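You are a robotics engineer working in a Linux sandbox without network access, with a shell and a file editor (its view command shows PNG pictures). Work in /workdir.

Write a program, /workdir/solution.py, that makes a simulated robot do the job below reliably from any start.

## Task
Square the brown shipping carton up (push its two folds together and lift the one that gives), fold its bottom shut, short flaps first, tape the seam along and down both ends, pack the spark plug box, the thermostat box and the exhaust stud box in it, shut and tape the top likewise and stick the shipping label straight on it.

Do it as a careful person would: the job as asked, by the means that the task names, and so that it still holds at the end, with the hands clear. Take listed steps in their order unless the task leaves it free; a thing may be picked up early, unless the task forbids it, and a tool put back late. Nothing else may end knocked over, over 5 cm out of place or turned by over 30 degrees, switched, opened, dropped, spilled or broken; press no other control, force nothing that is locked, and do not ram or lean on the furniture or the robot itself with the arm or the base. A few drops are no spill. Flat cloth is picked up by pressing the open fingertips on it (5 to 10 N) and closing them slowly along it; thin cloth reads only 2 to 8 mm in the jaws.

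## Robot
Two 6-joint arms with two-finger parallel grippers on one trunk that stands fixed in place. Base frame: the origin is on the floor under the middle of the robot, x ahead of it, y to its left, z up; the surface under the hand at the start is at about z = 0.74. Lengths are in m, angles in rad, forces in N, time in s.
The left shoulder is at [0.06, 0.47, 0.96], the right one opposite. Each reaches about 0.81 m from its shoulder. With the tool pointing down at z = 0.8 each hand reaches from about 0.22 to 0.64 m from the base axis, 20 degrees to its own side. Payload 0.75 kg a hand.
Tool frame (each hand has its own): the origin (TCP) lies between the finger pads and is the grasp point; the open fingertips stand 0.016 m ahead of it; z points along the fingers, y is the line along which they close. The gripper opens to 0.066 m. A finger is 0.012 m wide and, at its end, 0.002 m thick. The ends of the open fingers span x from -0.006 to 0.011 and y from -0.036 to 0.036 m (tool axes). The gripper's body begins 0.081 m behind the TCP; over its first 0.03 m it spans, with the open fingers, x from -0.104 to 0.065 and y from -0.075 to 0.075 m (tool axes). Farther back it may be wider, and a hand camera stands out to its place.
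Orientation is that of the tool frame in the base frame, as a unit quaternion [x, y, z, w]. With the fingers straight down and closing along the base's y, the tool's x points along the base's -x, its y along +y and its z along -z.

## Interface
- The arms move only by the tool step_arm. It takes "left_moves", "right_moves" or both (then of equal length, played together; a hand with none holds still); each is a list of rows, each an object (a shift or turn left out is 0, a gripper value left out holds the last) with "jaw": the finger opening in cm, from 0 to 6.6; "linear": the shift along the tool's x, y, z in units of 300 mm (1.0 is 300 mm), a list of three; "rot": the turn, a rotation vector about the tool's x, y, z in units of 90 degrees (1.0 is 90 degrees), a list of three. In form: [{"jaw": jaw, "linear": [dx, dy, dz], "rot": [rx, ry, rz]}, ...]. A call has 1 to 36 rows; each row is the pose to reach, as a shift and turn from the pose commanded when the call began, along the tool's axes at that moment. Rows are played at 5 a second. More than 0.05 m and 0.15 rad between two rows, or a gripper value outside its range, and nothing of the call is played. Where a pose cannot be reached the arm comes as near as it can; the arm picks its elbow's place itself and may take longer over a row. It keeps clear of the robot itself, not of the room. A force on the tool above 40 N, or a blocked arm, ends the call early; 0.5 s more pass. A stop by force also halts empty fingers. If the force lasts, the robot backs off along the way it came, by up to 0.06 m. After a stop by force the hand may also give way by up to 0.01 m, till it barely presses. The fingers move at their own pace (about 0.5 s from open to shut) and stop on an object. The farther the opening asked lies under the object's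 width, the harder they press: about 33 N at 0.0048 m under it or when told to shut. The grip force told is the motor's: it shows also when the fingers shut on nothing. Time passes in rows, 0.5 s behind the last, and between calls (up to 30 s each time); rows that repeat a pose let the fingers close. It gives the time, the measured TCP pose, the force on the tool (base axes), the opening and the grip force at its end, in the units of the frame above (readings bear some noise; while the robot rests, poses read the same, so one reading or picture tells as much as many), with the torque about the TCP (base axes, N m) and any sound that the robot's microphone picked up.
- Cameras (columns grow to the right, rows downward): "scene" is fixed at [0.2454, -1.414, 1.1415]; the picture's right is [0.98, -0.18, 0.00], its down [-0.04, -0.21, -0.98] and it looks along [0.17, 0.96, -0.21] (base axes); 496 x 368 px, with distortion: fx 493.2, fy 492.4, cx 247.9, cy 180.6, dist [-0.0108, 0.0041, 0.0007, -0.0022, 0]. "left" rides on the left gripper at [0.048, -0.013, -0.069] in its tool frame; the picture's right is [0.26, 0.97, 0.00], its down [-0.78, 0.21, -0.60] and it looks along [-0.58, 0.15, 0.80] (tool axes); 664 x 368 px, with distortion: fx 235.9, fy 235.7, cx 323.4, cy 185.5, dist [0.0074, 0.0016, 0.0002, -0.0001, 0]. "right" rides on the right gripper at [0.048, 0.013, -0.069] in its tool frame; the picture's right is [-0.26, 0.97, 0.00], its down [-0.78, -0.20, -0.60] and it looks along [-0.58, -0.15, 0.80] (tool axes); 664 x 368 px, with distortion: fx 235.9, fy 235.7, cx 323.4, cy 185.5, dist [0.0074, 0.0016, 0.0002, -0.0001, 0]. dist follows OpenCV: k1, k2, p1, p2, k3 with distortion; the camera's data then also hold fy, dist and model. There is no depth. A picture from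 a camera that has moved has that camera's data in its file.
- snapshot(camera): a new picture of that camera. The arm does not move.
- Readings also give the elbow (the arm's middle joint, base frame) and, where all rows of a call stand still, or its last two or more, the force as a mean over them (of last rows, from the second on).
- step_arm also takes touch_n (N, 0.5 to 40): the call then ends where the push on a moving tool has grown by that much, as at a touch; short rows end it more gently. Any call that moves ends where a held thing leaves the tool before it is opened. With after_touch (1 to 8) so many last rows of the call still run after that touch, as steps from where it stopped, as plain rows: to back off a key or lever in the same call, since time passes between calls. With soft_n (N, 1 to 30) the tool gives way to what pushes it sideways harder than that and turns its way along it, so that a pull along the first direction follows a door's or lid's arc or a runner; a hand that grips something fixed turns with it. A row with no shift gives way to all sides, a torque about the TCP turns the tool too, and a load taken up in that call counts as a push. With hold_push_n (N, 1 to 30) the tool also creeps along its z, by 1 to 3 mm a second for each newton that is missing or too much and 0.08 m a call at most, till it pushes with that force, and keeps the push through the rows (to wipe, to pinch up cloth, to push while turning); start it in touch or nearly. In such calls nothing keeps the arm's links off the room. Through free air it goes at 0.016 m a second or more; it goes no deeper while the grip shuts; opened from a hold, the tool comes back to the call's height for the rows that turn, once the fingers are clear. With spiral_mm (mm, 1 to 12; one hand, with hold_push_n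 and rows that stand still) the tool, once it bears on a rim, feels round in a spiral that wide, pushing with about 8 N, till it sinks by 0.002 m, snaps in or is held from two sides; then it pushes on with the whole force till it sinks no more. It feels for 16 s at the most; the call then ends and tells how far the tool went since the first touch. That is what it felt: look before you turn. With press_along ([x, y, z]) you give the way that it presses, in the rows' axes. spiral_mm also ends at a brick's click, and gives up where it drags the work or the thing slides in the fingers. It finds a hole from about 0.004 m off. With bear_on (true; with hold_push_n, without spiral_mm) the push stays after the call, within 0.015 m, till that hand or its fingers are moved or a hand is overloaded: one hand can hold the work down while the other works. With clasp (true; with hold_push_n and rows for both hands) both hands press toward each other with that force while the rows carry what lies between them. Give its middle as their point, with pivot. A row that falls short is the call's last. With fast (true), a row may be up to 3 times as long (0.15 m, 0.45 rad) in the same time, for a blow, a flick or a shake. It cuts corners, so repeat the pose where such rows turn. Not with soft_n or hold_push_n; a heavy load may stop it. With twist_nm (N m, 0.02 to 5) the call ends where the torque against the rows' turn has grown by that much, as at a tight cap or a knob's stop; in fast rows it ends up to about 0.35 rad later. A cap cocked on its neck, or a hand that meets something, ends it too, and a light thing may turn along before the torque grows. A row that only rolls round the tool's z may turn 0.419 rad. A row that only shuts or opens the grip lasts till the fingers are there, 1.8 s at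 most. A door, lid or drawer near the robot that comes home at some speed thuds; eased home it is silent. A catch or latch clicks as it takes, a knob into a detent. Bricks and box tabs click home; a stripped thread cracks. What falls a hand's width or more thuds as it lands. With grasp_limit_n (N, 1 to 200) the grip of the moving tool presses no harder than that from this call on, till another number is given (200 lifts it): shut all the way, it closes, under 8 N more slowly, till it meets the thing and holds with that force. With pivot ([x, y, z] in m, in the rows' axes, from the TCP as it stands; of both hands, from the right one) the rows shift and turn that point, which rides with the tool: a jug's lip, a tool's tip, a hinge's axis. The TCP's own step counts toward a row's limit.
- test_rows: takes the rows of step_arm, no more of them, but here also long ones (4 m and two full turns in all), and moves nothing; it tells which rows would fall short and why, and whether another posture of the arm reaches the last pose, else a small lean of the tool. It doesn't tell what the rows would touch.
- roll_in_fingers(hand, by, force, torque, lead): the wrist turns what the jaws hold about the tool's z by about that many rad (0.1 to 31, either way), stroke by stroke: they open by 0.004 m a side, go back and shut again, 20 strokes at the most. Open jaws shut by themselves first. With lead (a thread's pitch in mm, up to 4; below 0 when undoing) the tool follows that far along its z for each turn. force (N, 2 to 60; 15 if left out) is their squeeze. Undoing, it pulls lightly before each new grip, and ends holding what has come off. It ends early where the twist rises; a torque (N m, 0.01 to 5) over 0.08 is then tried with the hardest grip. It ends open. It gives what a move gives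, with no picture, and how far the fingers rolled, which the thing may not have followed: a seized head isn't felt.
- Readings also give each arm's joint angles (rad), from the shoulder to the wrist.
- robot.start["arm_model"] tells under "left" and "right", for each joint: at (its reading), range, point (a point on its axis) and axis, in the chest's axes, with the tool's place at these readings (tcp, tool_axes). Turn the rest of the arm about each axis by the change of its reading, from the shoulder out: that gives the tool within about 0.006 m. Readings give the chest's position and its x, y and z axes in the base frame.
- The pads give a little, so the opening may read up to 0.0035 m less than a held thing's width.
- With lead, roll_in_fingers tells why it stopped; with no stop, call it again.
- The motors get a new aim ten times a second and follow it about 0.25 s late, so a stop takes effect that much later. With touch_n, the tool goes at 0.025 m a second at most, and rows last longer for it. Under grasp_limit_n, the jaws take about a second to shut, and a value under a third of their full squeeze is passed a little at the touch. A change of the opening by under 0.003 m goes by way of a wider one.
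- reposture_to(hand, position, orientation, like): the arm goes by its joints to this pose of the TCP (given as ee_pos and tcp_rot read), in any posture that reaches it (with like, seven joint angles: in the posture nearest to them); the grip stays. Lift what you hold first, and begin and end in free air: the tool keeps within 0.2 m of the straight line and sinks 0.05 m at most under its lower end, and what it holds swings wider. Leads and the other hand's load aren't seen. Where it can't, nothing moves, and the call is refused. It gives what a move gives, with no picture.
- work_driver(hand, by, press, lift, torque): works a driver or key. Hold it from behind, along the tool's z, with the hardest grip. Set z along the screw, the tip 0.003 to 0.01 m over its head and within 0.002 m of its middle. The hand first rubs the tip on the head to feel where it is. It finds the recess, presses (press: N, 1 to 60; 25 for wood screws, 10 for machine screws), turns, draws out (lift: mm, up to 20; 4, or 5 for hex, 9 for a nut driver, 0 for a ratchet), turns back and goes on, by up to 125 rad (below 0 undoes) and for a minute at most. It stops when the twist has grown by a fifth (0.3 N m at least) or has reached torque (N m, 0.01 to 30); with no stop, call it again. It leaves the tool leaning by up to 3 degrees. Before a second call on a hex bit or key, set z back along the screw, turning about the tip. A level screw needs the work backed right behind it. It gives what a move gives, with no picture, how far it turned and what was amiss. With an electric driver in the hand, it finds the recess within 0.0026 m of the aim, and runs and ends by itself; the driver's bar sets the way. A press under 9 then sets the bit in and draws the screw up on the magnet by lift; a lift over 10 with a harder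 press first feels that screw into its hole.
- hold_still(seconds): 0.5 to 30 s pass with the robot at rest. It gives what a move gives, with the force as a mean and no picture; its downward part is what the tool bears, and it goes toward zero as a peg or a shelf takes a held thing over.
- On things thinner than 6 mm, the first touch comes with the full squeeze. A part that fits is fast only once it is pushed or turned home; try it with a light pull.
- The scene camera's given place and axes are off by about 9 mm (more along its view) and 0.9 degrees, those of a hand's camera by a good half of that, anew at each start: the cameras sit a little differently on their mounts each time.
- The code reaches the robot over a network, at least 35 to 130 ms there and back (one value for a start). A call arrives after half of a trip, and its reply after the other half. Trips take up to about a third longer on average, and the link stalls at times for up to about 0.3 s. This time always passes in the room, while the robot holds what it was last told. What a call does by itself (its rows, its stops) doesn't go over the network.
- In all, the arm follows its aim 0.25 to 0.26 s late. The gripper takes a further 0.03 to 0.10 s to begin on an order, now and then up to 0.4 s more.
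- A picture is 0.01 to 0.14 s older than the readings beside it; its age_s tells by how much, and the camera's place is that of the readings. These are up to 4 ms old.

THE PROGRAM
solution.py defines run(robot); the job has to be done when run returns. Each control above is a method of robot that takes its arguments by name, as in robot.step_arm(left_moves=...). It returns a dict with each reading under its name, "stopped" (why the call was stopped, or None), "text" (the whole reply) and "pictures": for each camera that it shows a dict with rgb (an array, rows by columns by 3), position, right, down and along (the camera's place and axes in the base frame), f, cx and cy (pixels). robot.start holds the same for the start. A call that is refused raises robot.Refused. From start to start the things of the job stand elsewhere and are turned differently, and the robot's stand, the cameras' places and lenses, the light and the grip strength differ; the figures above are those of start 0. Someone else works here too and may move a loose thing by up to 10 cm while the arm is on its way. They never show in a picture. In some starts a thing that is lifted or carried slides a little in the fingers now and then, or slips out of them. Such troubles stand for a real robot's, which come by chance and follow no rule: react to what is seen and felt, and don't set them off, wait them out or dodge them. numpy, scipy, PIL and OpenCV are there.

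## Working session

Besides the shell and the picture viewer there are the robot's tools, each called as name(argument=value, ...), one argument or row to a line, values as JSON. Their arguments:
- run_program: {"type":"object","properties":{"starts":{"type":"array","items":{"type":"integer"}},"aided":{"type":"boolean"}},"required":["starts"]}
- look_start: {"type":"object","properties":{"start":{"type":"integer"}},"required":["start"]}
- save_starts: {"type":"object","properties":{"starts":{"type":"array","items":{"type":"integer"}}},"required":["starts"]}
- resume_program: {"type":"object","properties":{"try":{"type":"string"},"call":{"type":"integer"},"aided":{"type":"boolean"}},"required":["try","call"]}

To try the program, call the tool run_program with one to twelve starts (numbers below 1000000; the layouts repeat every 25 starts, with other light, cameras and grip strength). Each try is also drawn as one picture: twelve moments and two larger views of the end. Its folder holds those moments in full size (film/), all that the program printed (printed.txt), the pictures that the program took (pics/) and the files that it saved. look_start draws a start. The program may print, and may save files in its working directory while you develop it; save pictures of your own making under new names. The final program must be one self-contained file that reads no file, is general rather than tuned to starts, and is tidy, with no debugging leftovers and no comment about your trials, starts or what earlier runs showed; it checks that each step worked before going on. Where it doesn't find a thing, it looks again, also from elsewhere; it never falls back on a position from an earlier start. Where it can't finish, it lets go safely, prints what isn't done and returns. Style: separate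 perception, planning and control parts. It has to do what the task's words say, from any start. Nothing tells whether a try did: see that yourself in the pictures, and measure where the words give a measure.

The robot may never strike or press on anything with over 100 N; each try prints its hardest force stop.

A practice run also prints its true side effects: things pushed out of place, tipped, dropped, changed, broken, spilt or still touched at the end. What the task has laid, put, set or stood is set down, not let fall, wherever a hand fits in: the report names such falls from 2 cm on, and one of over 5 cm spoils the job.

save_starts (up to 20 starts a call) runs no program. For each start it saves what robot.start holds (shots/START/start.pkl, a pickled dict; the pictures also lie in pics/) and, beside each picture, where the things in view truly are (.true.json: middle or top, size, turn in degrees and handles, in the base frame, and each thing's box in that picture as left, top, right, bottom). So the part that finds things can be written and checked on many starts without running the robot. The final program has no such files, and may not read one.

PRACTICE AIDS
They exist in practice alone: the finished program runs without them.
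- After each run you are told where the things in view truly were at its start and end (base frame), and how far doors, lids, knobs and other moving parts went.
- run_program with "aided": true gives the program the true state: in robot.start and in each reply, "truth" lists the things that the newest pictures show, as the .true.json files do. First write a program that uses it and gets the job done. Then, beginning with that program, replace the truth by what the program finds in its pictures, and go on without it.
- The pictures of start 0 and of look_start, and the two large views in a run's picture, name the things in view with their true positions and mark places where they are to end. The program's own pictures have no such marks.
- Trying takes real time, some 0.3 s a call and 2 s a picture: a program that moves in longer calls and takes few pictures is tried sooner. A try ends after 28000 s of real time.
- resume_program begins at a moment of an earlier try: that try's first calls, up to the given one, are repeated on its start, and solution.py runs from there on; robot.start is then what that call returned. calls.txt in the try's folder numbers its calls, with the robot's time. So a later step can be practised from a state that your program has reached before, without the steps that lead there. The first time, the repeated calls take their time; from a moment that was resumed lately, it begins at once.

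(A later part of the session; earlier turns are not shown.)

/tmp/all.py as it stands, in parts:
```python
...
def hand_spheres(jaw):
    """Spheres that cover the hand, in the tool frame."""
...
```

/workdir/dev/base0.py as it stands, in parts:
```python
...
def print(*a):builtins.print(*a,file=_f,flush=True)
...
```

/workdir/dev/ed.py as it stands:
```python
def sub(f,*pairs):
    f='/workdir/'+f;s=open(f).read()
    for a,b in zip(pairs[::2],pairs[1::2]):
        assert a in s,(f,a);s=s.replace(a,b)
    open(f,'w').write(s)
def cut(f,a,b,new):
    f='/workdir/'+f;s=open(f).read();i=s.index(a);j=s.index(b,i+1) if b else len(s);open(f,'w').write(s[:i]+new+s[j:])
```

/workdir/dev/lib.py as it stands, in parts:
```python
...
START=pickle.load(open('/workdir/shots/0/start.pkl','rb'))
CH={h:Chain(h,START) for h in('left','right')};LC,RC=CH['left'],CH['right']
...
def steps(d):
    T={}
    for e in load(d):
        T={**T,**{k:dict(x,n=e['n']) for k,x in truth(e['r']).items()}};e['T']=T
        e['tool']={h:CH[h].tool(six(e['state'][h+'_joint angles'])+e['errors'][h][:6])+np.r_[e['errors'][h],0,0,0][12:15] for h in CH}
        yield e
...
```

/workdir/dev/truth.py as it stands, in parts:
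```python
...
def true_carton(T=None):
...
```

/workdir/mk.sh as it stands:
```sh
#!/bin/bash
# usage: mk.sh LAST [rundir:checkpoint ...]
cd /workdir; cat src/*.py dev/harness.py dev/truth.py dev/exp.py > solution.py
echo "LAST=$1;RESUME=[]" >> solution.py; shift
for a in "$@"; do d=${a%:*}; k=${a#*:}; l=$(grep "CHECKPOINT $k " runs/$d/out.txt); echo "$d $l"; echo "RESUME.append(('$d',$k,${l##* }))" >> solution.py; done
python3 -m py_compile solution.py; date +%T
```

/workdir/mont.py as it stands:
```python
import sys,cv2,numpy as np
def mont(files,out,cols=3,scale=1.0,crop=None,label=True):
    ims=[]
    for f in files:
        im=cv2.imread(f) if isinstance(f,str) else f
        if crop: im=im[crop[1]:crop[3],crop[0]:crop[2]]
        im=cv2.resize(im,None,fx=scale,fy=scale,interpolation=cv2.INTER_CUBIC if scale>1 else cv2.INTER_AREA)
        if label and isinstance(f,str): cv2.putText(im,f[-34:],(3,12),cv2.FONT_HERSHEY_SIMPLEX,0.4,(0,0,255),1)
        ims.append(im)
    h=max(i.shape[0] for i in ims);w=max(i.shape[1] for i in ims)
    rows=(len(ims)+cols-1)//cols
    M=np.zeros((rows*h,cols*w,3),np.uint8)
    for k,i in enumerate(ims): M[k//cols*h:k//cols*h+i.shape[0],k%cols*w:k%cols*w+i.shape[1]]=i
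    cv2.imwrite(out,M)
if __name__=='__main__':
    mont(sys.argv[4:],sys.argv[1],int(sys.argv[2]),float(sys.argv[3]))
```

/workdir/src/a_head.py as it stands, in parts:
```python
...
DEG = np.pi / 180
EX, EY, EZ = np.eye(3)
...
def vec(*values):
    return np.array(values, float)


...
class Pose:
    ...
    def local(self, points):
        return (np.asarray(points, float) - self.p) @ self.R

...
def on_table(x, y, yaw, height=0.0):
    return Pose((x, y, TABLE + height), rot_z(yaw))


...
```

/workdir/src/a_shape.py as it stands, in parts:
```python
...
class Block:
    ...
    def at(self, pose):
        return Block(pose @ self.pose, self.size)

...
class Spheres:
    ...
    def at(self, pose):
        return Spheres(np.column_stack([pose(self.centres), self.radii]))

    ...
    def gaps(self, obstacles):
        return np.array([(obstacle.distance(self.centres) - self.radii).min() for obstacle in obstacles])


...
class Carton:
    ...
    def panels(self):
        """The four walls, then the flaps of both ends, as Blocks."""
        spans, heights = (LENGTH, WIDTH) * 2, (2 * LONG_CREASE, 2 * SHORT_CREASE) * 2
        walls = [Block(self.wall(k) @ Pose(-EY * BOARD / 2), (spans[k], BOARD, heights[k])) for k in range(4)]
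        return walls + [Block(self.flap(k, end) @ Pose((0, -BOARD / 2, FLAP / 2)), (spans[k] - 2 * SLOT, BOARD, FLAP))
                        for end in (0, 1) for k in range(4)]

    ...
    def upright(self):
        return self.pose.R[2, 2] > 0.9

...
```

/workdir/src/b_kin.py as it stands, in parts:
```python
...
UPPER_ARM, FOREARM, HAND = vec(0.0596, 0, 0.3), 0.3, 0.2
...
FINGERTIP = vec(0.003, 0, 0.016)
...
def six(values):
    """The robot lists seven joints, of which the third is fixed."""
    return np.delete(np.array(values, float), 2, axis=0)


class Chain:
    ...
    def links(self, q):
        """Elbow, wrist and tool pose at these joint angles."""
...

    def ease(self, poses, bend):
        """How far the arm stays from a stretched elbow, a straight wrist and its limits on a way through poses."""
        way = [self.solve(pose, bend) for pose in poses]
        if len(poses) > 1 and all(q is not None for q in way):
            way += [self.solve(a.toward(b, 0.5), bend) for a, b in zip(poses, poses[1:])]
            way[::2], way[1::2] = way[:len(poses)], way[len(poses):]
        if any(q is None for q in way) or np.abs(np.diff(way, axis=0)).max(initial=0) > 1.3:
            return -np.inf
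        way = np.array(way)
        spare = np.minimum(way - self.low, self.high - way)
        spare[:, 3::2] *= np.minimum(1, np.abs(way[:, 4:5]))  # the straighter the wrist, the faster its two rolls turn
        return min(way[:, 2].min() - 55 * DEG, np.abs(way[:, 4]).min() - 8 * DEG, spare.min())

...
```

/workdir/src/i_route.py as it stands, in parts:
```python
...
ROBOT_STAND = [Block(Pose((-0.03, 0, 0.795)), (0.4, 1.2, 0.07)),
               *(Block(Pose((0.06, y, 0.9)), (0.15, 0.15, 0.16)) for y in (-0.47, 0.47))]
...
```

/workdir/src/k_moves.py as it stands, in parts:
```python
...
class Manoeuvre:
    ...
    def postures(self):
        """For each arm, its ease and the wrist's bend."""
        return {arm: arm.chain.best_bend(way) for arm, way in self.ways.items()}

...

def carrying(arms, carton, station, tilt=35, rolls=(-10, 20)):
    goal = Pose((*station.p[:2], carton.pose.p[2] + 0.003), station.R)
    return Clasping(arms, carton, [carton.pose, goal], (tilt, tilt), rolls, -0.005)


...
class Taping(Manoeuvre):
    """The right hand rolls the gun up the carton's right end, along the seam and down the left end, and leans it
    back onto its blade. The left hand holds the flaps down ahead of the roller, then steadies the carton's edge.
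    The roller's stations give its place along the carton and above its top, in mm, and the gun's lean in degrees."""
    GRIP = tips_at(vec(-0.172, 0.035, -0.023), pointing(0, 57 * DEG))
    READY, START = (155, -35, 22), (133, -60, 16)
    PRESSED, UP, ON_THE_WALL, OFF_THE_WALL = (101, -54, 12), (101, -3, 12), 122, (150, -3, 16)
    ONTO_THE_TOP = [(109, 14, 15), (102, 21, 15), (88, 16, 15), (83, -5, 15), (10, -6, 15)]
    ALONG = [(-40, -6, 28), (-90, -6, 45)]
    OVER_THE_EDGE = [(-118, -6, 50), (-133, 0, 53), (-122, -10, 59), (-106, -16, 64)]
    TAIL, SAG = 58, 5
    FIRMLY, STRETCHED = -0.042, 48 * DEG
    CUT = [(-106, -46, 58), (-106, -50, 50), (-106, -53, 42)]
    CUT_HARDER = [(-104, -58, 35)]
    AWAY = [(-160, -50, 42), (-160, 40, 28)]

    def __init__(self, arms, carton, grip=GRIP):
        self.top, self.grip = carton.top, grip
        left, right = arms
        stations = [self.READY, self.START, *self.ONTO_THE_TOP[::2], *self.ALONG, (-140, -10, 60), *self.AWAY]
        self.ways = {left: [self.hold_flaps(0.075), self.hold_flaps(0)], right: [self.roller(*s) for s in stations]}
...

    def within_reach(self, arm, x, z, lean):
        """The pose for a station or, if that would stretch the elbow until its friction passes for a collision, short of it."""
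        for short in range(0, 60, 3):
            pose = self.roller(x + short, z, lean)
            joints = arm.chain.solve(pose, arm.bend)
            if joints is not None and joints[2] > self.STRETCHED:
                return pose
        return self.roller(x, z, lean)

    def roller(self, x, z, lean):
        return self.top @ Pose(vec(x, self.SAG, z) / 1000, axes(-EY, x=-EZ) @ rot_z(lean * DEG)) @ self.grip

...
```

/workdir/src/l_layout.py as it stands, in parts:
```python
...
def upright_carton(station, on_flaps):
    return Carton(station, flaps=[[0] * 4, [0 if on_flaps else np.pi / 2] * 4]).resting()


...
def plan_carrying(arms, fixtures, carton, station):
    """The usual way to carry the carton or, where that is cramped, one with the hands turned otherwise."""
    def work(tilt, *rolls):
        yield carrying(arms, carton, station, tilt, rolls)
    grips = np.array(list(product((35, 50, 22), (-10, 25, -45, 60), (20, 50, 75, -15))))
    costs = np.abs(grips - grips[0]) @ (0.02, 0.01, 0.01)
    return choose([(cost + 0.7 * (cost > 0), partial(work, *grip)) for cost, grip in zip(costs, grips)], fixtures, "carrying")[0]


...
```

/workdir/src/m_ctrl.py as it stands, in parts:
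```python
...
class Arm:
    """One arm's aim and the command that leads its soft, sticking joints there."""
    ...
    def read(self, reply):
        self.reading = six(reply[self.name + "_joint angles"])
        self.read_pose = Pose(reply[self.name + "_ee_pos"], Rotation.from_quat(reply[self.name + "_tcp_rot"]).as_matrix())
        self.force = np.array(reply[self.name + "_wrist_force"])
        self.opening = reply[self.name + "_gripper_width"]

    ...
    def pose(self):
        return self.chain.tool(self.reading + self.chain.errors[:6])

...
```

```bash
cd /workdir; cat > /tmp/a.py <<'E'
exec(open('/workdir/dev/lib.py').read())
arms=[Arm(n,START) for n in('left','right')];R=arms[1].chain
print([(q,round(np.linalg.norm(R.links(vec(0,.5,q*DEG,0,1,0))[1]-R.shoulder),3)) for q in(40,48,55)])
for pl in[(.40,-.185,-62),(.36,-.17,-59),(.36,-.155,-56),(.36,-.185,-62)]:
  for tall in(1,0):
    st=on_table(pl[0],pl[1],pl[2]*DEG)
    print(pl,tall,'carry',['%.0f/%.0f'%tuple(e/DEG for e,_ in carrying(arms,upright_carton(on_table(.36,0,-75*DEG),tall),st,t,(r,20)).postures.values()) for t,r in((35,-10),(30,-10),(30,-15),(30,-20),(30,-30),(28,-15))])
E
python3 /tmp/a.py
```

```text
[(40, np.float64(0.587)), (48, np.float64(0.575)), (55, np.float64(0.562))]
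(0.4, -0.185, -62) 1 carry ['0/14', '6/14', '6/14', '10/14', '17/14', '5/13']
(0.4, -0.185, -62) 0 carry ['7/7', '15/5', '16/5', '8/5', '15/5', '18/4']
(0.36, -0.17, -59) 1 carry ['1/18', '9/17', '10/17', '12/17', '7/17', '13/16']
(0.36, -0.17, -59) 0 carry ['11/11', '19/9', '20/9', '22/9', '21/9', '21/8']
(0.36, -0.155, -56) 1 carry ['3/16', '11/15', '12/15', '13/15', '18/15', '15/14']
(0.36, -0.155, -56) 0 carry ['13/8', '21/7', '22/7', '23/7', '22/7', '23/6']
(0.36, -0.185, -62) 1 carry ['-0/20', '8/19', '9/19', '12/19', '12/19', '12/18']
(0.36, -0.185, -62) 0 carry ['9/13', '17/11', '18/11', '20/11', '10/11', '20/11']
```

```bash
cd /workdir; cat > /tmp/e.py <<'E'
exec(open('/workdir/dev/ed.py').read())
sub('src/k_moves.py','tilt=35, rolls=(-10, 20)','tilt=30, rolls=(-20, 20)','(101, -3, 12), 122, (150, -3, 16)','(101, -3, 16), 122, (150, -3, 22)',
'[(109, 14, 15), (102, 21, 15), (88, 16, 15), (83, -5, 15), (10, -6, 15)]','[(109, 14, 18), (102, 21, 18), (88, 16, 18), (83, -5, 17), (10, -6, 16)]',
'    FIRMLY, STRETCHED = -0.042, 48 * DEG\n','    FIRMLY = -0.042\n')
cut('src/k_moves.py','    def within_reach(','    def roller(','''    def within_reach(self, arm, x, z, lean):
        """The pose for a station, or short of it if that would stretch the arm."""
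        poses = [self.roller(x + short, z, lean) for short in range(0, 60, 3)]
        return next((pose for pose in poses if not arm.chain.stretched_by(pose)), poses[0])

''')
sub('src/b_kin.py','    def ease(self, poses, bend):','''    def stretched_by(self, pose):
        """Whether the elbow is so straight at this tool pose that its friction reads like a collision."""
        return np.linalg.norm(pose(-HAND * EZ) - self.shoulder) > 0.575

    def ease(self, poses, bend):''')
sub('src/l_layout.py','product((35, 50, 22), (-10, 25, -45, 60)','product((30, 50, 20), (-20, 25, -45, 60)')
E
python3 /tmp/e.py; export OMP_NUM_THREADS=1;  python3 dev/dry1.py 3 15 19 21; ./mk.sh 14 049_start19:4 049_start13:4 049_start15:4 049_start0:4
```

```text
3: 755 calls 302 pics 78 hops 2 cpu 32 merit 0.2 430,-200,-90 405,0,-67 400,-170,-59 400,-170,-59
15: 742 calls 296 pics 75 hops 4 cpu 29 merit 0.2 335,-200,-84 360,0,-75 360,-170,-59 360,-170,-59
19: 722 calls 297 pics 75 hops 4 cpu 45 merit 0.4 390,-180,-90 360,20,-75 360,-170,-59 360,-170,-59
21: 735 calls 298 pics 79 hops 4 cpu 33 merit 0.3 335,-220,-90 360,0,-75 360,-170,-59 360,-170,-59
049_start19 [174 312s] CHECKPOINT 4 311.8
049_start13 [178 313s] CHECKPOINT 4 312.6
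049_start15 [176 325s] CHECKPOINT 4 324.9
049_start0 [161 284s] CHECKPOINT 4 284.1
03:27:07
```

resume_program(
  try="049_start19",
  call=174,
  aided=true,
)

```text
start 19: the program ran to its end; ended at 805 s after 282 calls; force stops 5, the hardest at 40 N; side effects: none; picture: runs/050_start19/film.png
truly, at the start (base frame, m): brown shipping carton middle [0.379, -0.134, 0.742], turned -104.0 degrees; spark plug box middle [0.556, -0.027, 0.76], turned 11.0 degrees; brown shipping carton inside top [0.335, -0.123, 0.818], turned -104.0 degrees; thermostat box middle [0.326, 0.219, 0.76], turned -18.0 degrees; exhaust stud box middle [0.3, 0.05, 0.755], turned -148.0 degrees; shipping label middle [0.546, 0.151, 0.815], turned -79.0 degrees; brown shipping carton left bottom flap middle [0.305, -0.079, 0.748], turned to 0.0 degrees (shut 90.0, open 0.0); brown shipping carton front bottom flap middle [0.292, -0.112, 0.742], turned to 0.0 degrees (shut 90.0, open 0.0); brown shipping carton left wall middle [0.387, -0.1, 0.748], turned to 2.0 degrees (shut 90.0, open 0.0); brown shipping carton back bottom flap middle [0.256, -0.258, 0.751], turned to 0.0 degrees (shut 90.0, open 0.0); brown shipping carton back wall middle [0.342, -0.279, 0.751], turned to 178.0 degrees (shut 90.0, open 0.0); brown shipping carton right bottom flap middle [0.251, -0.293, 0.744], turned to -0.0 degrees (shut 90.0, open 0.0); brown shipping carton left top flap middle [0.47, -0.121, 0.748], turned to 0.0 degrees (shut 90.0, open 0.0); brown shipping carton front top flap middle [0.465, -0.156, 0.742], turned to 0.0 degrees (shut 90.0, open 0.0); brown shipping carton right wall middle [0.333, -0.314, 0.744], turned to 2.0 degrees (shut 90.0, open 0.0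); brown shipping carton back top flap middle [0.428, -0.301, 0.751], turned to 0.0 degrees (shut 90.0, open 0.0)
truly, at the end (base frame, m): brown shipping carton middle [0.459, 0.042, 0.792], turned -69.0 degrees; spark plug box middle [0.355, 0.003, 0.767], turned 23.0 degrees; brown shipping carton inside top [0.388, 0.015, 0.748], turned -69.0 degrees; thermostat box middle [0.408, 0.046, 0.766], turned -68.0 degrees; exhaust stud box middle [0.429, -0.012, 0.762], turned -69.0 degrees; shipping label middle [0.546, 0.151, 0.815], turned -79.0 degrees; brown shipping carton back top flap middle [0.32, -0.012, 0.881], turned to 6.2 degrees (shut 90.0, open 0.0); brown shipping carton front top flap middle [0.455, 0.041, 0.881], turned to 5.9 degrees (shut 90.0, open 0.0); brown shipping carton left top flap middle [0.36, 0.083, 0.844], turned to 82.3 degrees (shut 90.0, open 0.0); brown shipping carton right top flap middle [0.414, -0.054, 0.844], turned to 82.7 degrees (shut 90.0, open 0.0); brown shipping carton back wall middle [0.316, -0.013, 0.792], turned to 90.1 degrees (shut 90.0, open 0.0); brown shipping carton left wall middle [0.347, 0.119, 0.792], turned to 89.9 degrees (shut 90.0, open 0.0); brown shipping carton right wall middle [0.428, -0.09, 0.792], turned to 89.9 degrees (shut 90.0, open 0.0); brown shipping carton front bottom flap middle [0.423, 0.029, 0.742], turned to 90.0 degrees (shut 90.0, open 0.0); brown shipping carton back bottom flap middle [0.351, 0.0, 0.742], turned to 90.0 degrees (shut 90.0, open 0.0); brown shipping carton right bottom flap middle [0.414, -0.054, 0.745], turned to 89.7 degrees (shut 90.0, open 0.0)
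truly, parts that move: brown shipping carton left bottom flap turns from 90 (shut) to 0 (open) degrees: 0 at the start, 0 to 150 on the way, 89.7 at the end; brown shipping carton front bottom flap turns from 90 (shut) to 0 (open) degrees: 0 at the start, -1.5 to 90.3 on the way, 90 at the end; brown shipping carton left wall turns from 90 (shut) to 0 (open) degrees: 2 at the start, 2 to 131.5 on the way, 89.9 at the end; brown shipping carton back bottom flap turns from 90 (shut) to 0 (open) degrees: 0 at the start, -10.7 to 90.4 on the way, 90 at the end; brown shipping carton back wall turns from 90 (shut) to 0 (open) degrees: 178 at the start, 48.5 to 178 on the way, 90.1 at the end; brown shipping carton right bottom flap turns from 90 (shut) to 0 (open) degrees: -0 at the start, -0 to 150.6 on the way, 89.7 at the end; brown shipping carton left top flap turns from 90 (shut) to 0 (open) degrees: 0 at the start, 0 to 151.3 on the way, 82.3 at the end; brown shipping carton front top flap turns from 90 (shut) to 0 (open) degrees: 0 at the start, -99.8 to 24.8 on the way, 5.9 at the end
12 Blocked('stopped in row 8 (right hand): the force on the tool passed its limit at 40 N (th
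```

```bash
cd /workdir; cut -c1-170 runs/050*/out.txt | head -130
```

```text
[181 322s] clasped -0.002 (383,-1,866 -69) t0 sk90 fl 44,86,43,86 l lag -1,-3,1 F -10,14,6 r lag -5,5,0 F -13,-12,5
[182 327s] borne (359,-171,868 -59) t1 sk90 fl 44,86,43,86 l lag 1,0,2 F -8,17,6 r lag -2,5,-2 F 7,-3,-7
[188 334s] carton (360,-171,866 -59) t0 sk90 fl 44,86,43,86 err 1,-2,-0.2 sk 0 fl 0,4,1,4 mm 0.021
[190 338s] gun err -4,-5,-0.7
[205 368s] held gun true 2,0,-5 seen 0,0,-11
[213 379s] holding (359,-171,866 -59) t0 sk90 fl 90,90,90,90 l lag -2,8,-39 F 0,-3,21 r lag 1,-1,-2 F 7,4,-5
[217 384s] roll 101,-54,12 K -3,-1,-1 true 124,-4,-56 read 120,2,-55 lean 16,-2 F 8,5,-15 fl 90,90
[218 387s] roll 101,-3,16 K -2,0,-1 true 114,0,2 read 111,6,2 lean 19,0 F 4,3,-10 fl 90,90
[218 387s] heard rip, rip (359,-170,866 -58) t0 sk90 fl 90,90,90,90 l lag -2,9,-39 F 0,0,20 r lag -1,4,-5 F 5,-2,-10
[219 389s] roll 109,14,18 K -2,0,-1 true 107,3,14 read 106,5,14 lean 18,0 F 1,3,-13 fl 90,90
[220 390s] roll 102,21,18 K -2,0,-1 true 104,2,20 read 103,5,21 lean 19,0 F 4,-11,-11 fl 90,90
[221 392s] roll 88,16,18 K -2,0,-1 true 91,2,14 read 89,5,15 lean 19,0 F 3,-1,1 fl 90,90
[222 394s] roll 83,-5,17 K -2,0,-1 true 86,6,8 read 86,15,9 lean 19,0 F -4,7,17 fl 90,90
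[223 398s] roll 10,-6,16 K -2,-1,-1 true 21,1,8 read 20,10,8 lean 18,0 F 9,-7,4 fl 90,90
[228 410s] steady (359,-170,866 -58) t0 sk90 fl 90,90,90,90 l lag -6,8,-45 F -2,3,23 r lag -2,1,-14 F 0,-5,6
[229 413s] roll -40,-6,28 K -2,0,-1 true -25,0,8 read -28,10,7 lean 32,-1 F 11,-8,4 fl 90,90
[230 415s] roll -90,-6,45 K -2,0,-1 true -75,-2,7 read -80,7,2 lean 50,-1 F 15,-8,1 fl 90,90
[231 418s] roll -118,-6,50 K -2,0,-1 true -103,-2,8 read -109,6,2 lean 55,-1 F 17,-9,0 fl 90,90
[232 420s] roll -133,0,53 K -2,0,-1 true -134,-8,-10 read -134,1,-11 lean 53,-3 F 19,-10,-7 fl 90,90
[233 423s] roll -122,-10,59 K -2,0,-1 true -125,-6,-22 read -125,1,-23 lean 59,-2 F 14,-8,-5 fl 90,90
[234 425s] roll -106,-16,64 K -2,0,-1 true -126,-6,-38 read -117,3,-31 lean 58,-2 F -4,-1,0 fl 90,90
[235 426s] roll -106,-28,64 K -2,0,-1 true -126,-5,-49 read -117,5,-39 lean 58,-2 F -7,-1,1 fl 90,90
[236 428s] roll -106,-40,64 K -2,0,-1 true -126,-5,-61 read -117,6,-51 lean 58,-2 F -9,0,1 fl 90,90
[237 429s] roll -106,-47,64 K -2,0,-1 true -125,-5,-67 read -117,6,-58 lean 59,-2 F -8,-1,2 fl 90,90
[238 432s] roll -106,-46,58 K -2,0,-1 true -125,-3,-56 read -115,7,-48 lean 52,-2 F -24,10,-8 fl 90,90
[239 434s] roll -106,-50,50 K -2,0,-1 true -126,-4,-57 read -115,5,-51 lean 44,-2 F -21,10,-6 fl 90,90
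[240 437s] !! heard snap
[240 437s] roll -106,-53,42 K -2,0,-1 true -130,-5,-58 read -117,5,-51 lean 36,-2 F -17,6,-5 fl 90,90
[241 440s] roll -160,-50,42 K -2,0,-1 true -171,-5,-65 read -160,6,-59 lean 38,-4 F 18,-9,-5 fl 90,90
[247 467s] gun down [0.003 -0.002 0.004] (359,-170,866 -58) t0 sk90 fl 90,90,90,90 l lag 0,-1,-1 F 6,-1,0 r lag -3,2,-3 F -7,2,8
[251 474s] gun err -4,-5,-0.9
[254 478s] carton (358,-170,866 -59) t0 sk90 fl 90,90,90,90 err 2,-2,-0.4 sk 0 fl 0,0,0,0 mm 0.016
[257 482s] TAPE 1.0 [0.064 0.062]
[257 482s] DONE tape the seam of the bottom cpu 5 03:40:19
[258 483s] CHECKPOINT 5 483.0
[264 492s] clasped -0.0071 (360,-174,866 -58) t0 sk90 fl 90,90,90,90 l lag 2,-2,2 F -12,24,9 r lag -7,10,-10 F 23,-8,-5
[265 496s] borne (377,-60,933 -90) t2 sk90 fl 90,90,90,90 l lag -5,-8,6 F -13,16,2 r lag -5,10,-2 F 15,-10,-7
[267 507s] borne (380,-4,828 -66) t5 sk90 fl 1,0,0,0 l lag 0,-3,3 F 1,8,4 r lag -10,14,3 F -12,-17,3
[268 510s] borne (382,-4,796 -66) t2 sk90 fl 1,0,0,0 l lag 0,-1,-1 F -10,14,12 r lag -10,14,3 F -8,-16,6
[272 520s] carton (380,-1,793 -67) t0 sk90 fl 1,0,0,0 err 1,-1,-0.1 sk 0 fl -1,0,1,1 mm 0.020
[272 520s] DONE turn the carton over cpu 1 03:41:15
[273 522s] CHECKPOINT 6 521.7
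[281 535s] swing -100 (382,-3,793 -68) t0 sk90 fl -103,0,-100,0 l lag 2,8,-11 F 1,-5,9 r lag -7,0,-5 F 6,3,9
[282 537s] swing -30 (381,-1,793 -67) t0 sk90 fl -53,0,-51,0 l lag -1,0,-2 F 14,-12,-4 r lag 0,0,1 F -10,-10,0
[286 541s] carton (381,-1,793 -67) t0 sk90 fl -53,0,-51,0 err 0,-1,-0.2 sk 0 fl 0,0,-2,2 mm 0.021
[286 541s] DONE spread the top flaps cpu 2 03:41:42
[287 544s] CHECKPOINT 7 543.7
[289 547s] spark (537,392,760 86) tilt 0 err -2,1,-0.7
[292 551s] spark (537,392,760 86) tilt 0 err -5,2,-0.9
[307 572s] spark (349,-13,767 25) tilt 0 err None in -1,-34,-26
[307 572s] DONE pack the spark plug box cpu 1 03:42:26
[308 573s] CHECKPOINT 8 573.4
[310 576s] exhau (370,393,755 -90) tilt 0 err 1,1,0.3
[313 579s] exhau (370,393,755 -90) tilt 0 err 0,1,-0.2
[329 603s] exhau (423,-27,762 -68) tilt 0 err None in 40,29,-31
[329 603s] DONE pack the exhaust stud box cpu 1 03:43:06
[330 604s] CHECKPOINT 9 604.4
[332 607s] therm (252,379,760 90) tilt 0 err 0,0,-0.4
[335 614s] therm (252,379,760 90) tilt 0 err -3,-1,0.2
[349 639s] therm (401,32,766 -67) tilt 5 err None in -22,31,-27
[349 639s] DONE pack the thermostat box cpu 1 03:43:44
[350 640s] CHECKPOINT 10 640.0
[358 654s] swing 90 (382,-1,792 -67) t0 sk90 fl -53,84,-51,86 l lag -2,1,-3 F -8,12,4 r lag 4,-8,-8 F 14,16,0
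[361 658s] swing 158 (382,-1,793 -67) t0 sk90 fl -53,152,-51,151 l lag 2,7,-6 F -8,6,5 r lag 9,-7,-3 F -18,-10,3
[362 661s] swing 70 (382,-1,792 -67) t0 sk90 fl -53,83,-51,82 l lag 1,0,0 F 9,-13,-3 r lag 3,-1,4 F 16,14,-4
[366 666s] carton (382,-1,792 -67) t0 sk90 fl -53,83,-51,82 err 1,-1,-0.2 sk 0 fl 0,7,-3,8 mm 0.022
[366 666s] DONE fold the short flaps of the top cpu 1 03:44:16
[367 668s] CHECKPOINT 11 668.2
[374 679s] swing 0 (382,0,792 -67) t0 sk90 fl -6,83,-3,82 l lag -4,-4,2 F 19,-9,-4 r lag 5,0,5 F -7,-14,-1
[375 681s] !! stopped in row 8 (right hand) the force on the tool passed its limit at 40 N (the readings are from after the stop); the commanded pose is n
[375 681s] TROUBLE Blocked('stopped in row 8 (right hand): the force on the tool passed its limit at 40 N (th play:2099<move:2103<swing_flaps:2636<fold_long_flaps:2662
[380 687s] carton (393,12,792 -68) t0 sk90 fl 6,83,6,82 err 2,-1,-0.1 sk 0 fl -2,7,-1,8 mm 0.030
[387 700s] swing 0 (393,13,792 -68) t0 sk90 fl 6,83,6,82 l lag 2,0,0 F 18,-9,-3 r lag 2,-1,1 F -6,-15,-1
[388 702s] !! stopped in row 8 (right hand) the force on the tool passed its limit at 40 N (the readings are from after the stop); the commanded pose is n
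[388 702s] TROUBLE Blocked('stopped in row 8 (right hand): the force on the tool passed its limit at 40 N (th play:2099<move:2103<swing_flaps:2636<fold_long_flaps:2662
[393 709s] carton (405,28,792 -69) t0 sk90 fl 6,83,6,82 err 1,-2,-0.0 sk 0 fl -2,7,1,8 mm 0.018
[399 721s] clasped -0.0037 (407,27,792 -69) t0 sk90 fl 6,83,6,82 l lag 0,-4,-1 F -13,16,11 r lag -3,6,2 F -13,-15,8
[400 723s] borne (377,2,792 -67) t0 sk90 fl 6,83,6,82 l lag 0,-4,3 F 6,3,-9 r lag -5,5,4 F 20,5,-12
[404 729s] carton (377,2,792 -67) t0 sk90 fl 6,83,6,82 err 1,-1,0.1 sk 0 fl -2,7,1,8 mm 0.025
[411 738s] swing 0 (377,2,792 -67) t0 sk90 fl 6,83,6,82 l lag 2,2,2 F 17,-11,-4 r lag 1,-1,0 F -4,-14,0
[412 741s] !! stopped in row 8 (right hand) the force on the tool passed its limit at 40 N (the readings are from after the stop); the commanded pose is n
[412 741s] TROUBLE Blocked('stopped in row 8 (right hand): the force on the tool passed its limit at 40 N (th play:2099<move:2103<swing_flaps:2636<fold_long_flaps:2662
[417 747s] carton (388,16,792 -68) t0 sk90 fl 6,83,6,82 err 2,-2,0.0 sk 0 fl -2,7,1,8 mm 0.029
[424 760s] swing 0 (388,16,792 -68) t0 sk90 fl 6,83,6,82 l lag 3,3,4 F 17,-10,-3 r lag 0,-1,1 F -5,-14,0
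[425 762s] !! stopped in row 8 (right hand) the force on the tool passed its limit at 40 N (the readings are from after the stop); the commanded pose is n
[425 762s] TROUBLE Blocked('stopped in row 8 (right hand): the force on the tool passed its limit at 40 N (th play:2099<move:2103<swing_flaps:2636<fold_long_flaps:2662
[430 768s] carton (397,30,792 -68) t0 sk90 fl 6,83,6,82 err 2,-1,0.1 sk 0 fl -2,7,2,8 mm 0.022
[438 782s] clasped -0.0034 (399,29,792 -68) t0 sk90 fl 6,83,6,82 l lag -1,-3,-1 F -12,17,12 r lag -4,6,1 F -13,-14,8
[439 784s] borne (376,1,792 -67) t0 sk90 fl 6,83,6,82 l lag -2,-5,2 F 6,2,-11 r lag -4,6,4 F 20,4,-12
[443 790s] carton (375,1,792 -67) t0 sk90 fl 6,83,6,82 err 1,-1,-0.2 sk 0 fl -2,7,2,8 mm 0.025
[450 800s] swing 0 (376,1,792 -67) t0 sk90 fl 6,83,6,82 l lag 1,2,-1 F 15,-10,-4 r lag 1,2,2 F -5,-13,0
[451 802s] !! stopped in row 8 (right hand) the force on the tool passed its limit at 40 N (the readings are from after the stop); the commanded pose is n
[451 802s] TROUBLE Blocked('stopped in row 8 (right hand): the force on the tool passed its limit at 40 N (th play:2099<move:2103<swing_flaps:2636<fold_long_flaps:2662
[453 805s] Traceback play:2099<move:2103<swing_flaps:2636<fold_long_flaps:2662<insist:2416 Blocked('stopped in row 8 (right hand): the force on the tool passed its limit 
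```

```bash
cd /workdir; cat > /tmp/a.py <<'E'
exec(open('/workdir/dev/lib.py').read())
for d,ns in(('050_start19',[373,374,375,376,387,388,411,412,451]),('049_start19',range(164,171))):
    for e in steps(d):
        if e['n'] in ns and e['kind']=='step_arm':
            K=upright(true_carton(e['T']));S=K.top
            print(e['n'],(K.flaps[0]/DEG).round(),(K.pose.p*1e3).round(),len(e['args']['left_moves']))
            for h in CH:
                P=e['tool'][h];q=six(e['state'][h+'_joint angles'])
                print('   ',h,'tip',(S.local(P(FINGERTIP))*1e3).round(),'q',(q/DEG).round(),'F',(np.array(e['state'][h+'_wrist_force'])@S.R).round(),'T',e['state'][h+'_torque'],'gaps',(hand_spheres(e['state'][h+'_gripper_width']).at(P).gaps(ROBOT_STAND[:1]+K.panels()[:8])*1e3).round())
E
python3 /tmp/a.py | sed 's/\. / /g;s/  */ /g'
```

```text
373 [-53 83 -51 82.] [382 -1 792.] 1
 left tip [ 0 161 19.] q [28 48 64 53 58 -1.] F [2 1 4.] T [-0.11, -0.07, 0.2] gaps [308 218 140 83 91 218 94 12 87.]
 right tip [ 3 -162 19.] q [ 78 14 113 -38 41 80.] F [-1 0 5.] T [-0.23, 0.01, -0.17] gaps [ 57 85 116 236 119 24 89 236 90.]
374 [-6 83 -3 82.] [382 -0 792.] 13
 left tip [-0 89 53.] q [34 36 80 56 51 -1.] F [16 14 -4.] T [0.08, 0.2, -0.34] gaps [257 168 126 55 77 144 61 2 55.]
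 right tip [ 0 -89 50.] q [ 70 19 98 -29 45 63.] F [ 10 -12 -1.] T [0.27, -0.05, 0.14] gaps [117 54 96 171 95 2 48 165 47.]
375 [25 83 24 83.] [393 13 792.] 11
 left tip [ 1 59 55.] q [39 28 94 67 32 -4.] F [-7 -4 0.] T [-0.01, -0.24, 0.37] gaps [225 125 125 58 62 56 60 2 54.]
 right tip [ 0 -59 47.] q [ 67 25 89 -27 45 59.] F [-7 7 3.] T [0.14, -0.09, -0.07] gaps [132 51 92 141 93 2 41 101 42.]
376 [25 84 6 83.] [393 12 792.] 5
 left tip [-27 57 121.] q [37 18 97 59 37 5.] F [14 6 -5.] T [-0.06, -0.23, 0.41] gaps [254 177 187 123 131 101 130 47 113.]
 right tip [ 0 -59 47.] q [ 67 25 89 -27 45 58.] F [-6 6 2.] T [-0.05, -0.06, -0.04] gaps [132 51 92 141 93 2 41 125 42.]
387 [ 6 83 6 82.] [393 13 792.] 5
 left tip [ 2 83 54.] q [33 37 77 55 54 -2.] F [15 13 -3.] T [0.1, 0.21, -0.36] gaps [266 164 125 56 76 123 59 7 55.]
 right tip [ 0 -84 54.] q [ 69 22 93 -29 47 63.] F [ 11 -11 -1.] T [0.15, -0.08, 0.09] gaps [125 57 97 168 97 10 50 150 49.]
388 [25 83 25 83.] [405 28 792.] 11
 left tip [ 2 57 59.] q [37 28 93 65 35 -4.] F [-9 -5 1.] T [0.01, -0.2, 0.34] gaps [237 127 127 63 67 56 63 3 58.]
 right tip [ -0 -58 49.] q [ 66 29 83 -26 47 58.] F [-10 9 2.] T [0.16, -0.04, 0.01] gaps [139 53 93 141 93 2 43 100 44.]
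411 [ 6 83 6 82.] [377 2 792.] 5
 left tip [ 2 81 52.] q [35 35 82 56 50 -1.] F [16 11 -3.] T [0.09, 0.26, -0.39] gaps [247 162 123 54 73 121 57 5 54.]
 right tip [ 1 -84 55.] q [ 71 19 98 -30 45 64.] F [ 11 -10 -0.] T [0.28, -0.14, 0.13] gaps [120 58 97 168 98 10 50 150 50.]
412 [25 83 25 83.] [388 16 792.] 11
 left tip [ 2 59 56.] q [39 27 96 67 32 -3.] F [-8 -4 0.] T [-0.03, -0.23, 0.33] gaps [222 127 125 60 64 57 61 3 56.]
 right tip [ 0 -58 50.] q [ 67 25 89 -28 45 59.] F [-8 8 2.] T [0.1, -0.1, 0.01] gaps [131 55 94 142 95 2 44 99 45.]
451 [25 83 24 83.] [387 15 792.] 11
 left tip [ 4 58 59.] q [39 27 95 67 32 -3.] F [-7 -3 -1.] T [-0.01, -0.28, 0.4] gaps [223 127 125 61 66 57 61 3 57.]
 right tip [ 2 -58 49.] q [ 67 25 89 -28 46 60.] F [-9 7 2.] T [0.1, -0.04, -0.05] gaps [130 54 92 141 95 2 43 100 44.]
165 [-1 86 -2 85.] [378 1 866.] 5
 left tip [ 6 102 56.] q [34 35 65 47 63 10.] F [3 2 5.] T [0.22, 0.21, -0.31] gaps [312 181 128 63 88 151 69 17 69.]
 right tip [ 4 -102 52.] q [ 73 14 91 -27 59 63.] F [-1 0 6.] T [-0.3, 0.13, -0.13] gaps [173 60 94 184 105 20 61 176 56.]
166 [-1 86 -2 85.] [378 1 866.] 1
 left tip [ 5 103 53.] q [33 35 66 47 63 10.] F [1 1 5.] T [0.2, 0.19, -0.33] gaps [311 180 128 60 86 151 67 16 67.]
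 right tip [ 2 -101 52.] q [ 73 14 91 -27 58 63.] F [ 8 -6 -0.] T [-0.16, 0.09, -0.13] gaps [174 60 95 183 104 19 60 176 56.]
167 [-1 86 -1 85.] [378 1 866.] 5
 left tip [ 4 86 50.] q [35 33 70 48 61 10.] F [17 14 -1.] T [0.19, 0.21, -0.32] gaps [296 165 124 53 74 134 60 3 56.]
 right tip [ 0 -83 54.] q [ 71 16 88 -26 58 60.] F [ 12 -11 -3.] T [0.05, -0.09, 0.02] gaps [184 57 94 167 100 2 54 157 51.]
168 [90 90 87 90.] [380 2 866.] 11
 left tip [ 8 18 4.] q [44 25 94 59 34 6.] F [2 3 8.] T [0.06, 0.26, -0.32] gaps [206 67 102 14 14 14 27 -1 10.]
 right tip [ -2 -23 2.] q [ 65 26 82 -26 52 56.] F [-2 -4 9.] T [-0.46, 0.18, -0.27] gaps [164 38 72 96 69 1 5 20 5.]
169 [45 86 43 86.] [380 -0 866.] 8
 left tip [ 5 43 48.] q [40 26 83 51 47 12.] F [-12 -8 -2.] T [-0.15, -0.21, 0.34] gaps [258 123 118 56 58 46 55 6 53.]
 right tip [ 1 -46 45.] q [ 67 21 82 -25 58 56.] F [-13 13 -0.] T [0.33, 0.0, 0.13] gaps [193 55 91 129 92 9 44 66 43.]
170 [45 86 43 86.] [380 -0 866.] 4
 left tip [ 4 45 85.] q [40 24 79 46 52 19.] F [ 1 -1 -7.] T [-0.15, -0.19, 0.32] gaps [286 147 141 91 95 73 88 34 88.]
 right tip [ -0 -47 85.] q [ 67 20 76 -23 65 52.] F [-1 1 -7.] T [0.25, -0.17, 0.09] gaps [230 91 119 149 118 38 83 75 83.]
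```

View /workdir/runs/050_start19/film.png

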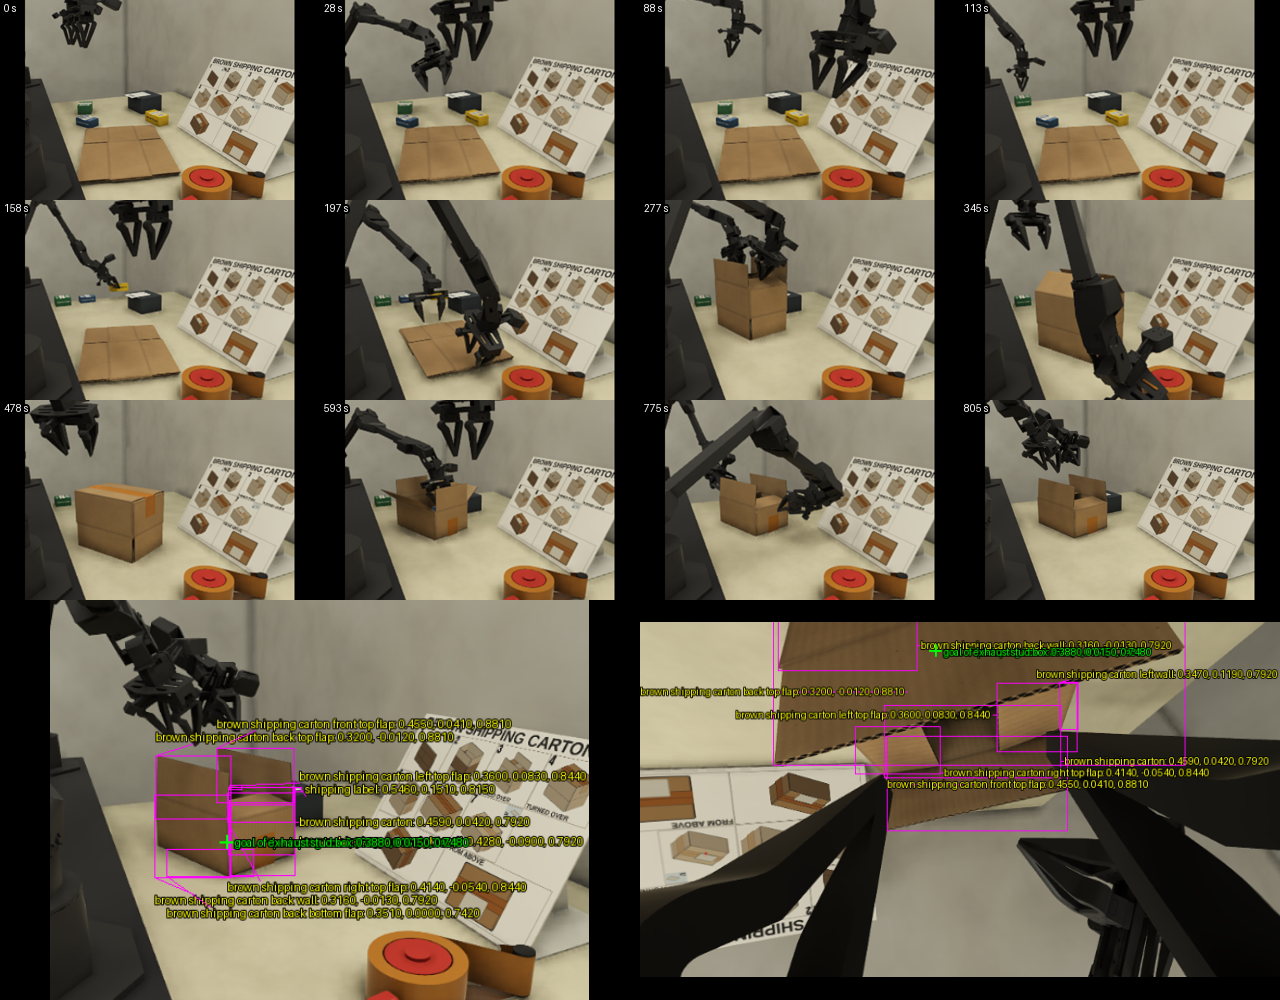

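```bash
cd /workdir; for f in runs/04[679]*/out.txt runs/050*/out.txt; do grep -E "swing (90|158|70)|swing (100|40) " $f | sed -E 's/\(.*fl//; s/ l lag.*//; s/swing//' | tr '\n' ' ' | awk -v f=$f 'NF{print substr(f,6,11), $0}'; done
```

```text
046_start13 [146 259s]  90  -2,85,-2,87 [149 263s]  158  -2,152,-2,150 [150 267s]  70  -2,90,-2,89 [162 286s]  100  90,90,89,90 [163 288s]  40  45,88,45,88 
046_start16 [145 277s]  90  -2,92,-4,96 [148 282s]  158  -8,149,-4,149 [149 286s]  70  -2,86,-4,86 [161 307s]  100  90,90,88,90 [162 309s]  40  46,88,45,88 
046_start17 [171 303s]  90  -2,92,-3,94 [174 308s]  158  -2,151,-3,151 [175 312s]  70  -2,90,-3,90 [188 332s]  100  87,90,86,90 [189 334s]  40  44,88,43,88 
046_start18 [151 265s]  90  -2,86,-2,86 [154 270s]  158  -2,151,-2,150 [155 274s]  70  -1,92,-2,91 [168 294s]  100  89,90,86,90 [169 296s]  40  45,89,44,89 
046_start20 [188 335s]  90  -1,88,-2,86 [191 340s]  158  -1,151,-2,150 [192 343s]  70  -1,83,-2,86 [204 362s]  100  90,90,85,90 [205 365s]  40  45,86,44,86 
046_start21 [162 310s]  90  -2,87,-3,88 [165 315s]  158  -2,151,-3,151 [166 319s]  70  -2,86,-3,86 [179 339s]  100  89,90,84,90 [180 341s]  40  45,87,42,87 
046_start22 [167 314s]  90  -2,87,-2,84 [170 319s]  158  -2,151,-2,150 [171 322s]  70  -2,85,-2,86 [184 343s]  100  90,90,86,90 [185 345s]  40  45,87,43,87 
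046_start23 [114 215s]  90  -2,86,-2,86 [117 220s]  158  -2,151,-2,151 [118 223s]  70  -1,91,-2,85 [130 240s]  100  89,90,89,90 [131 242s]  40  44,87,44,87 
047_start13 [134 231s]  90  -2,92,-2,88 [137 235s]  158  -2,150,-2,152 [138 238s]  70  -1,84,-1,85 [150 255s]  100  90,90,88,90 [151 257s]  40  44,87,44,87 
047_start19 [168 288s]  90  -2,86,-2,87 [171 293s]  158  -2,151,-1,150 [172 296s]  70  -1,88,-1,85 [185 313s]  100  88,90,86,90 [186 316s]  40  44,86,43,86 [377 653s]  90  -53,86,-51,88 [380 657s]  158  -53,151,-51,150 [381 661s]  70  -53,83,-51,82 
047_start2/ [133 224s]  90  -2,86,-2,82 [136 228s]  158  -2,150,-2,151 [137 231s]  70  -1,83,-1,85 [150 248s]  100  87,90,87,90 [151 250s]  40  43,86,43,86 [347 588s]  90  -53,87,-51,82 [350 593s]  158  -53,152,-51,148 [351 596s]  70  -53,82,-51,83 [363 613s]  100  90,90,88,90 [364 615s]  40  38,86,40,86 
049_start0/ [139 250s]  90  -2,85,-2,82 [142 255s]  158  -2,151,-2,151 [143 258s]  70  -2,89,-2,85 [155 275s]  100  86,90,87,90 [156 277s]  40  42,86,44,86 
049_start13 [144 260s]  90  -2,82,-2,88 [147 264s]  158  -2,151,-2,151 [148 267s]  70  -1,88,-1,92 [172 304s]  100  89,90,88,90 [173 306s]  40  44,87,44,87 
049_start15 [144 273s]  90  -2,85,-2,87 [147 278s]  158  -2,152,-2,151 [148 281s]  70  -1,89,-1,85 [170 316s]  100  89,90,88,90 [171 318s]  40  44,87,44,87 
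049_start19 [153 279s]  90  -2,86,-2,81 [156 283s]  158  -1,150,-2,150 [157 286s]  70  -1,86,-2,85 [168 303s]  100  90,90,87,90 [169 305s]  40  45,86,43,86 
050_start19 [358 654s]  90  -53,84,-51,86 [361 658s]  158  -53,152,-51,151 [362 661s]  70  -53,83,-51,82 
```

```bash
cd /workdir && ls && wc -l src/*.py && cat mk.sh && cat dev/exp.py
```

```text
__pycache__
dev
mk.sh
mont.py
pics
runs
shots
show.py
solution.py
src
start0
tab.py
v
worlds
zoom.py
zs.sh
   146 src/a_head.py
   126 src/a_shape.py
    91 src/b_kin.py
   218 src/c_view.py
   151 src/d_calib.py
   335 src/e_things.py
    27 src/f_world.py
    54 src/h_plan.py
   117 src/i_route.py
    66 src/j_grasp.py
   319 src/k_moves.py
   236 src/l_layout.py
   301 src/m_ctrl.py
   191 src/n_look.py
   513 src/p_job.py
    12 src/q_run.py
  2903 total
#!/bin/bash
# usage: mk.sh LAST [rundir:checkpoint ...]
cd /workdir; cat src/*.py dev/harness.py dev/truth.py dev/exp.py > solution.py
echo "LAST=$1;RESUME=[]" >> solution.py; shift
for a in "$@"; do d=${a%:*}; k=${a#*:}; l=$(grep "CHECKPOINT $k " runs/$d/out.txt); echo "$d $l"; echo "RESUME.append(('$d',$k,${l##* }))" >> solution.py; done
python3 -m py_compile solution.py; date +%T

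_ts=Job.tape_seam
def tape_seam(self):
    self.taping_station=plan_taping_station(self.arms,self.world.table,self.world.furniture)[0];return _ts(self)
Job.tape_seam=tape_seam
```

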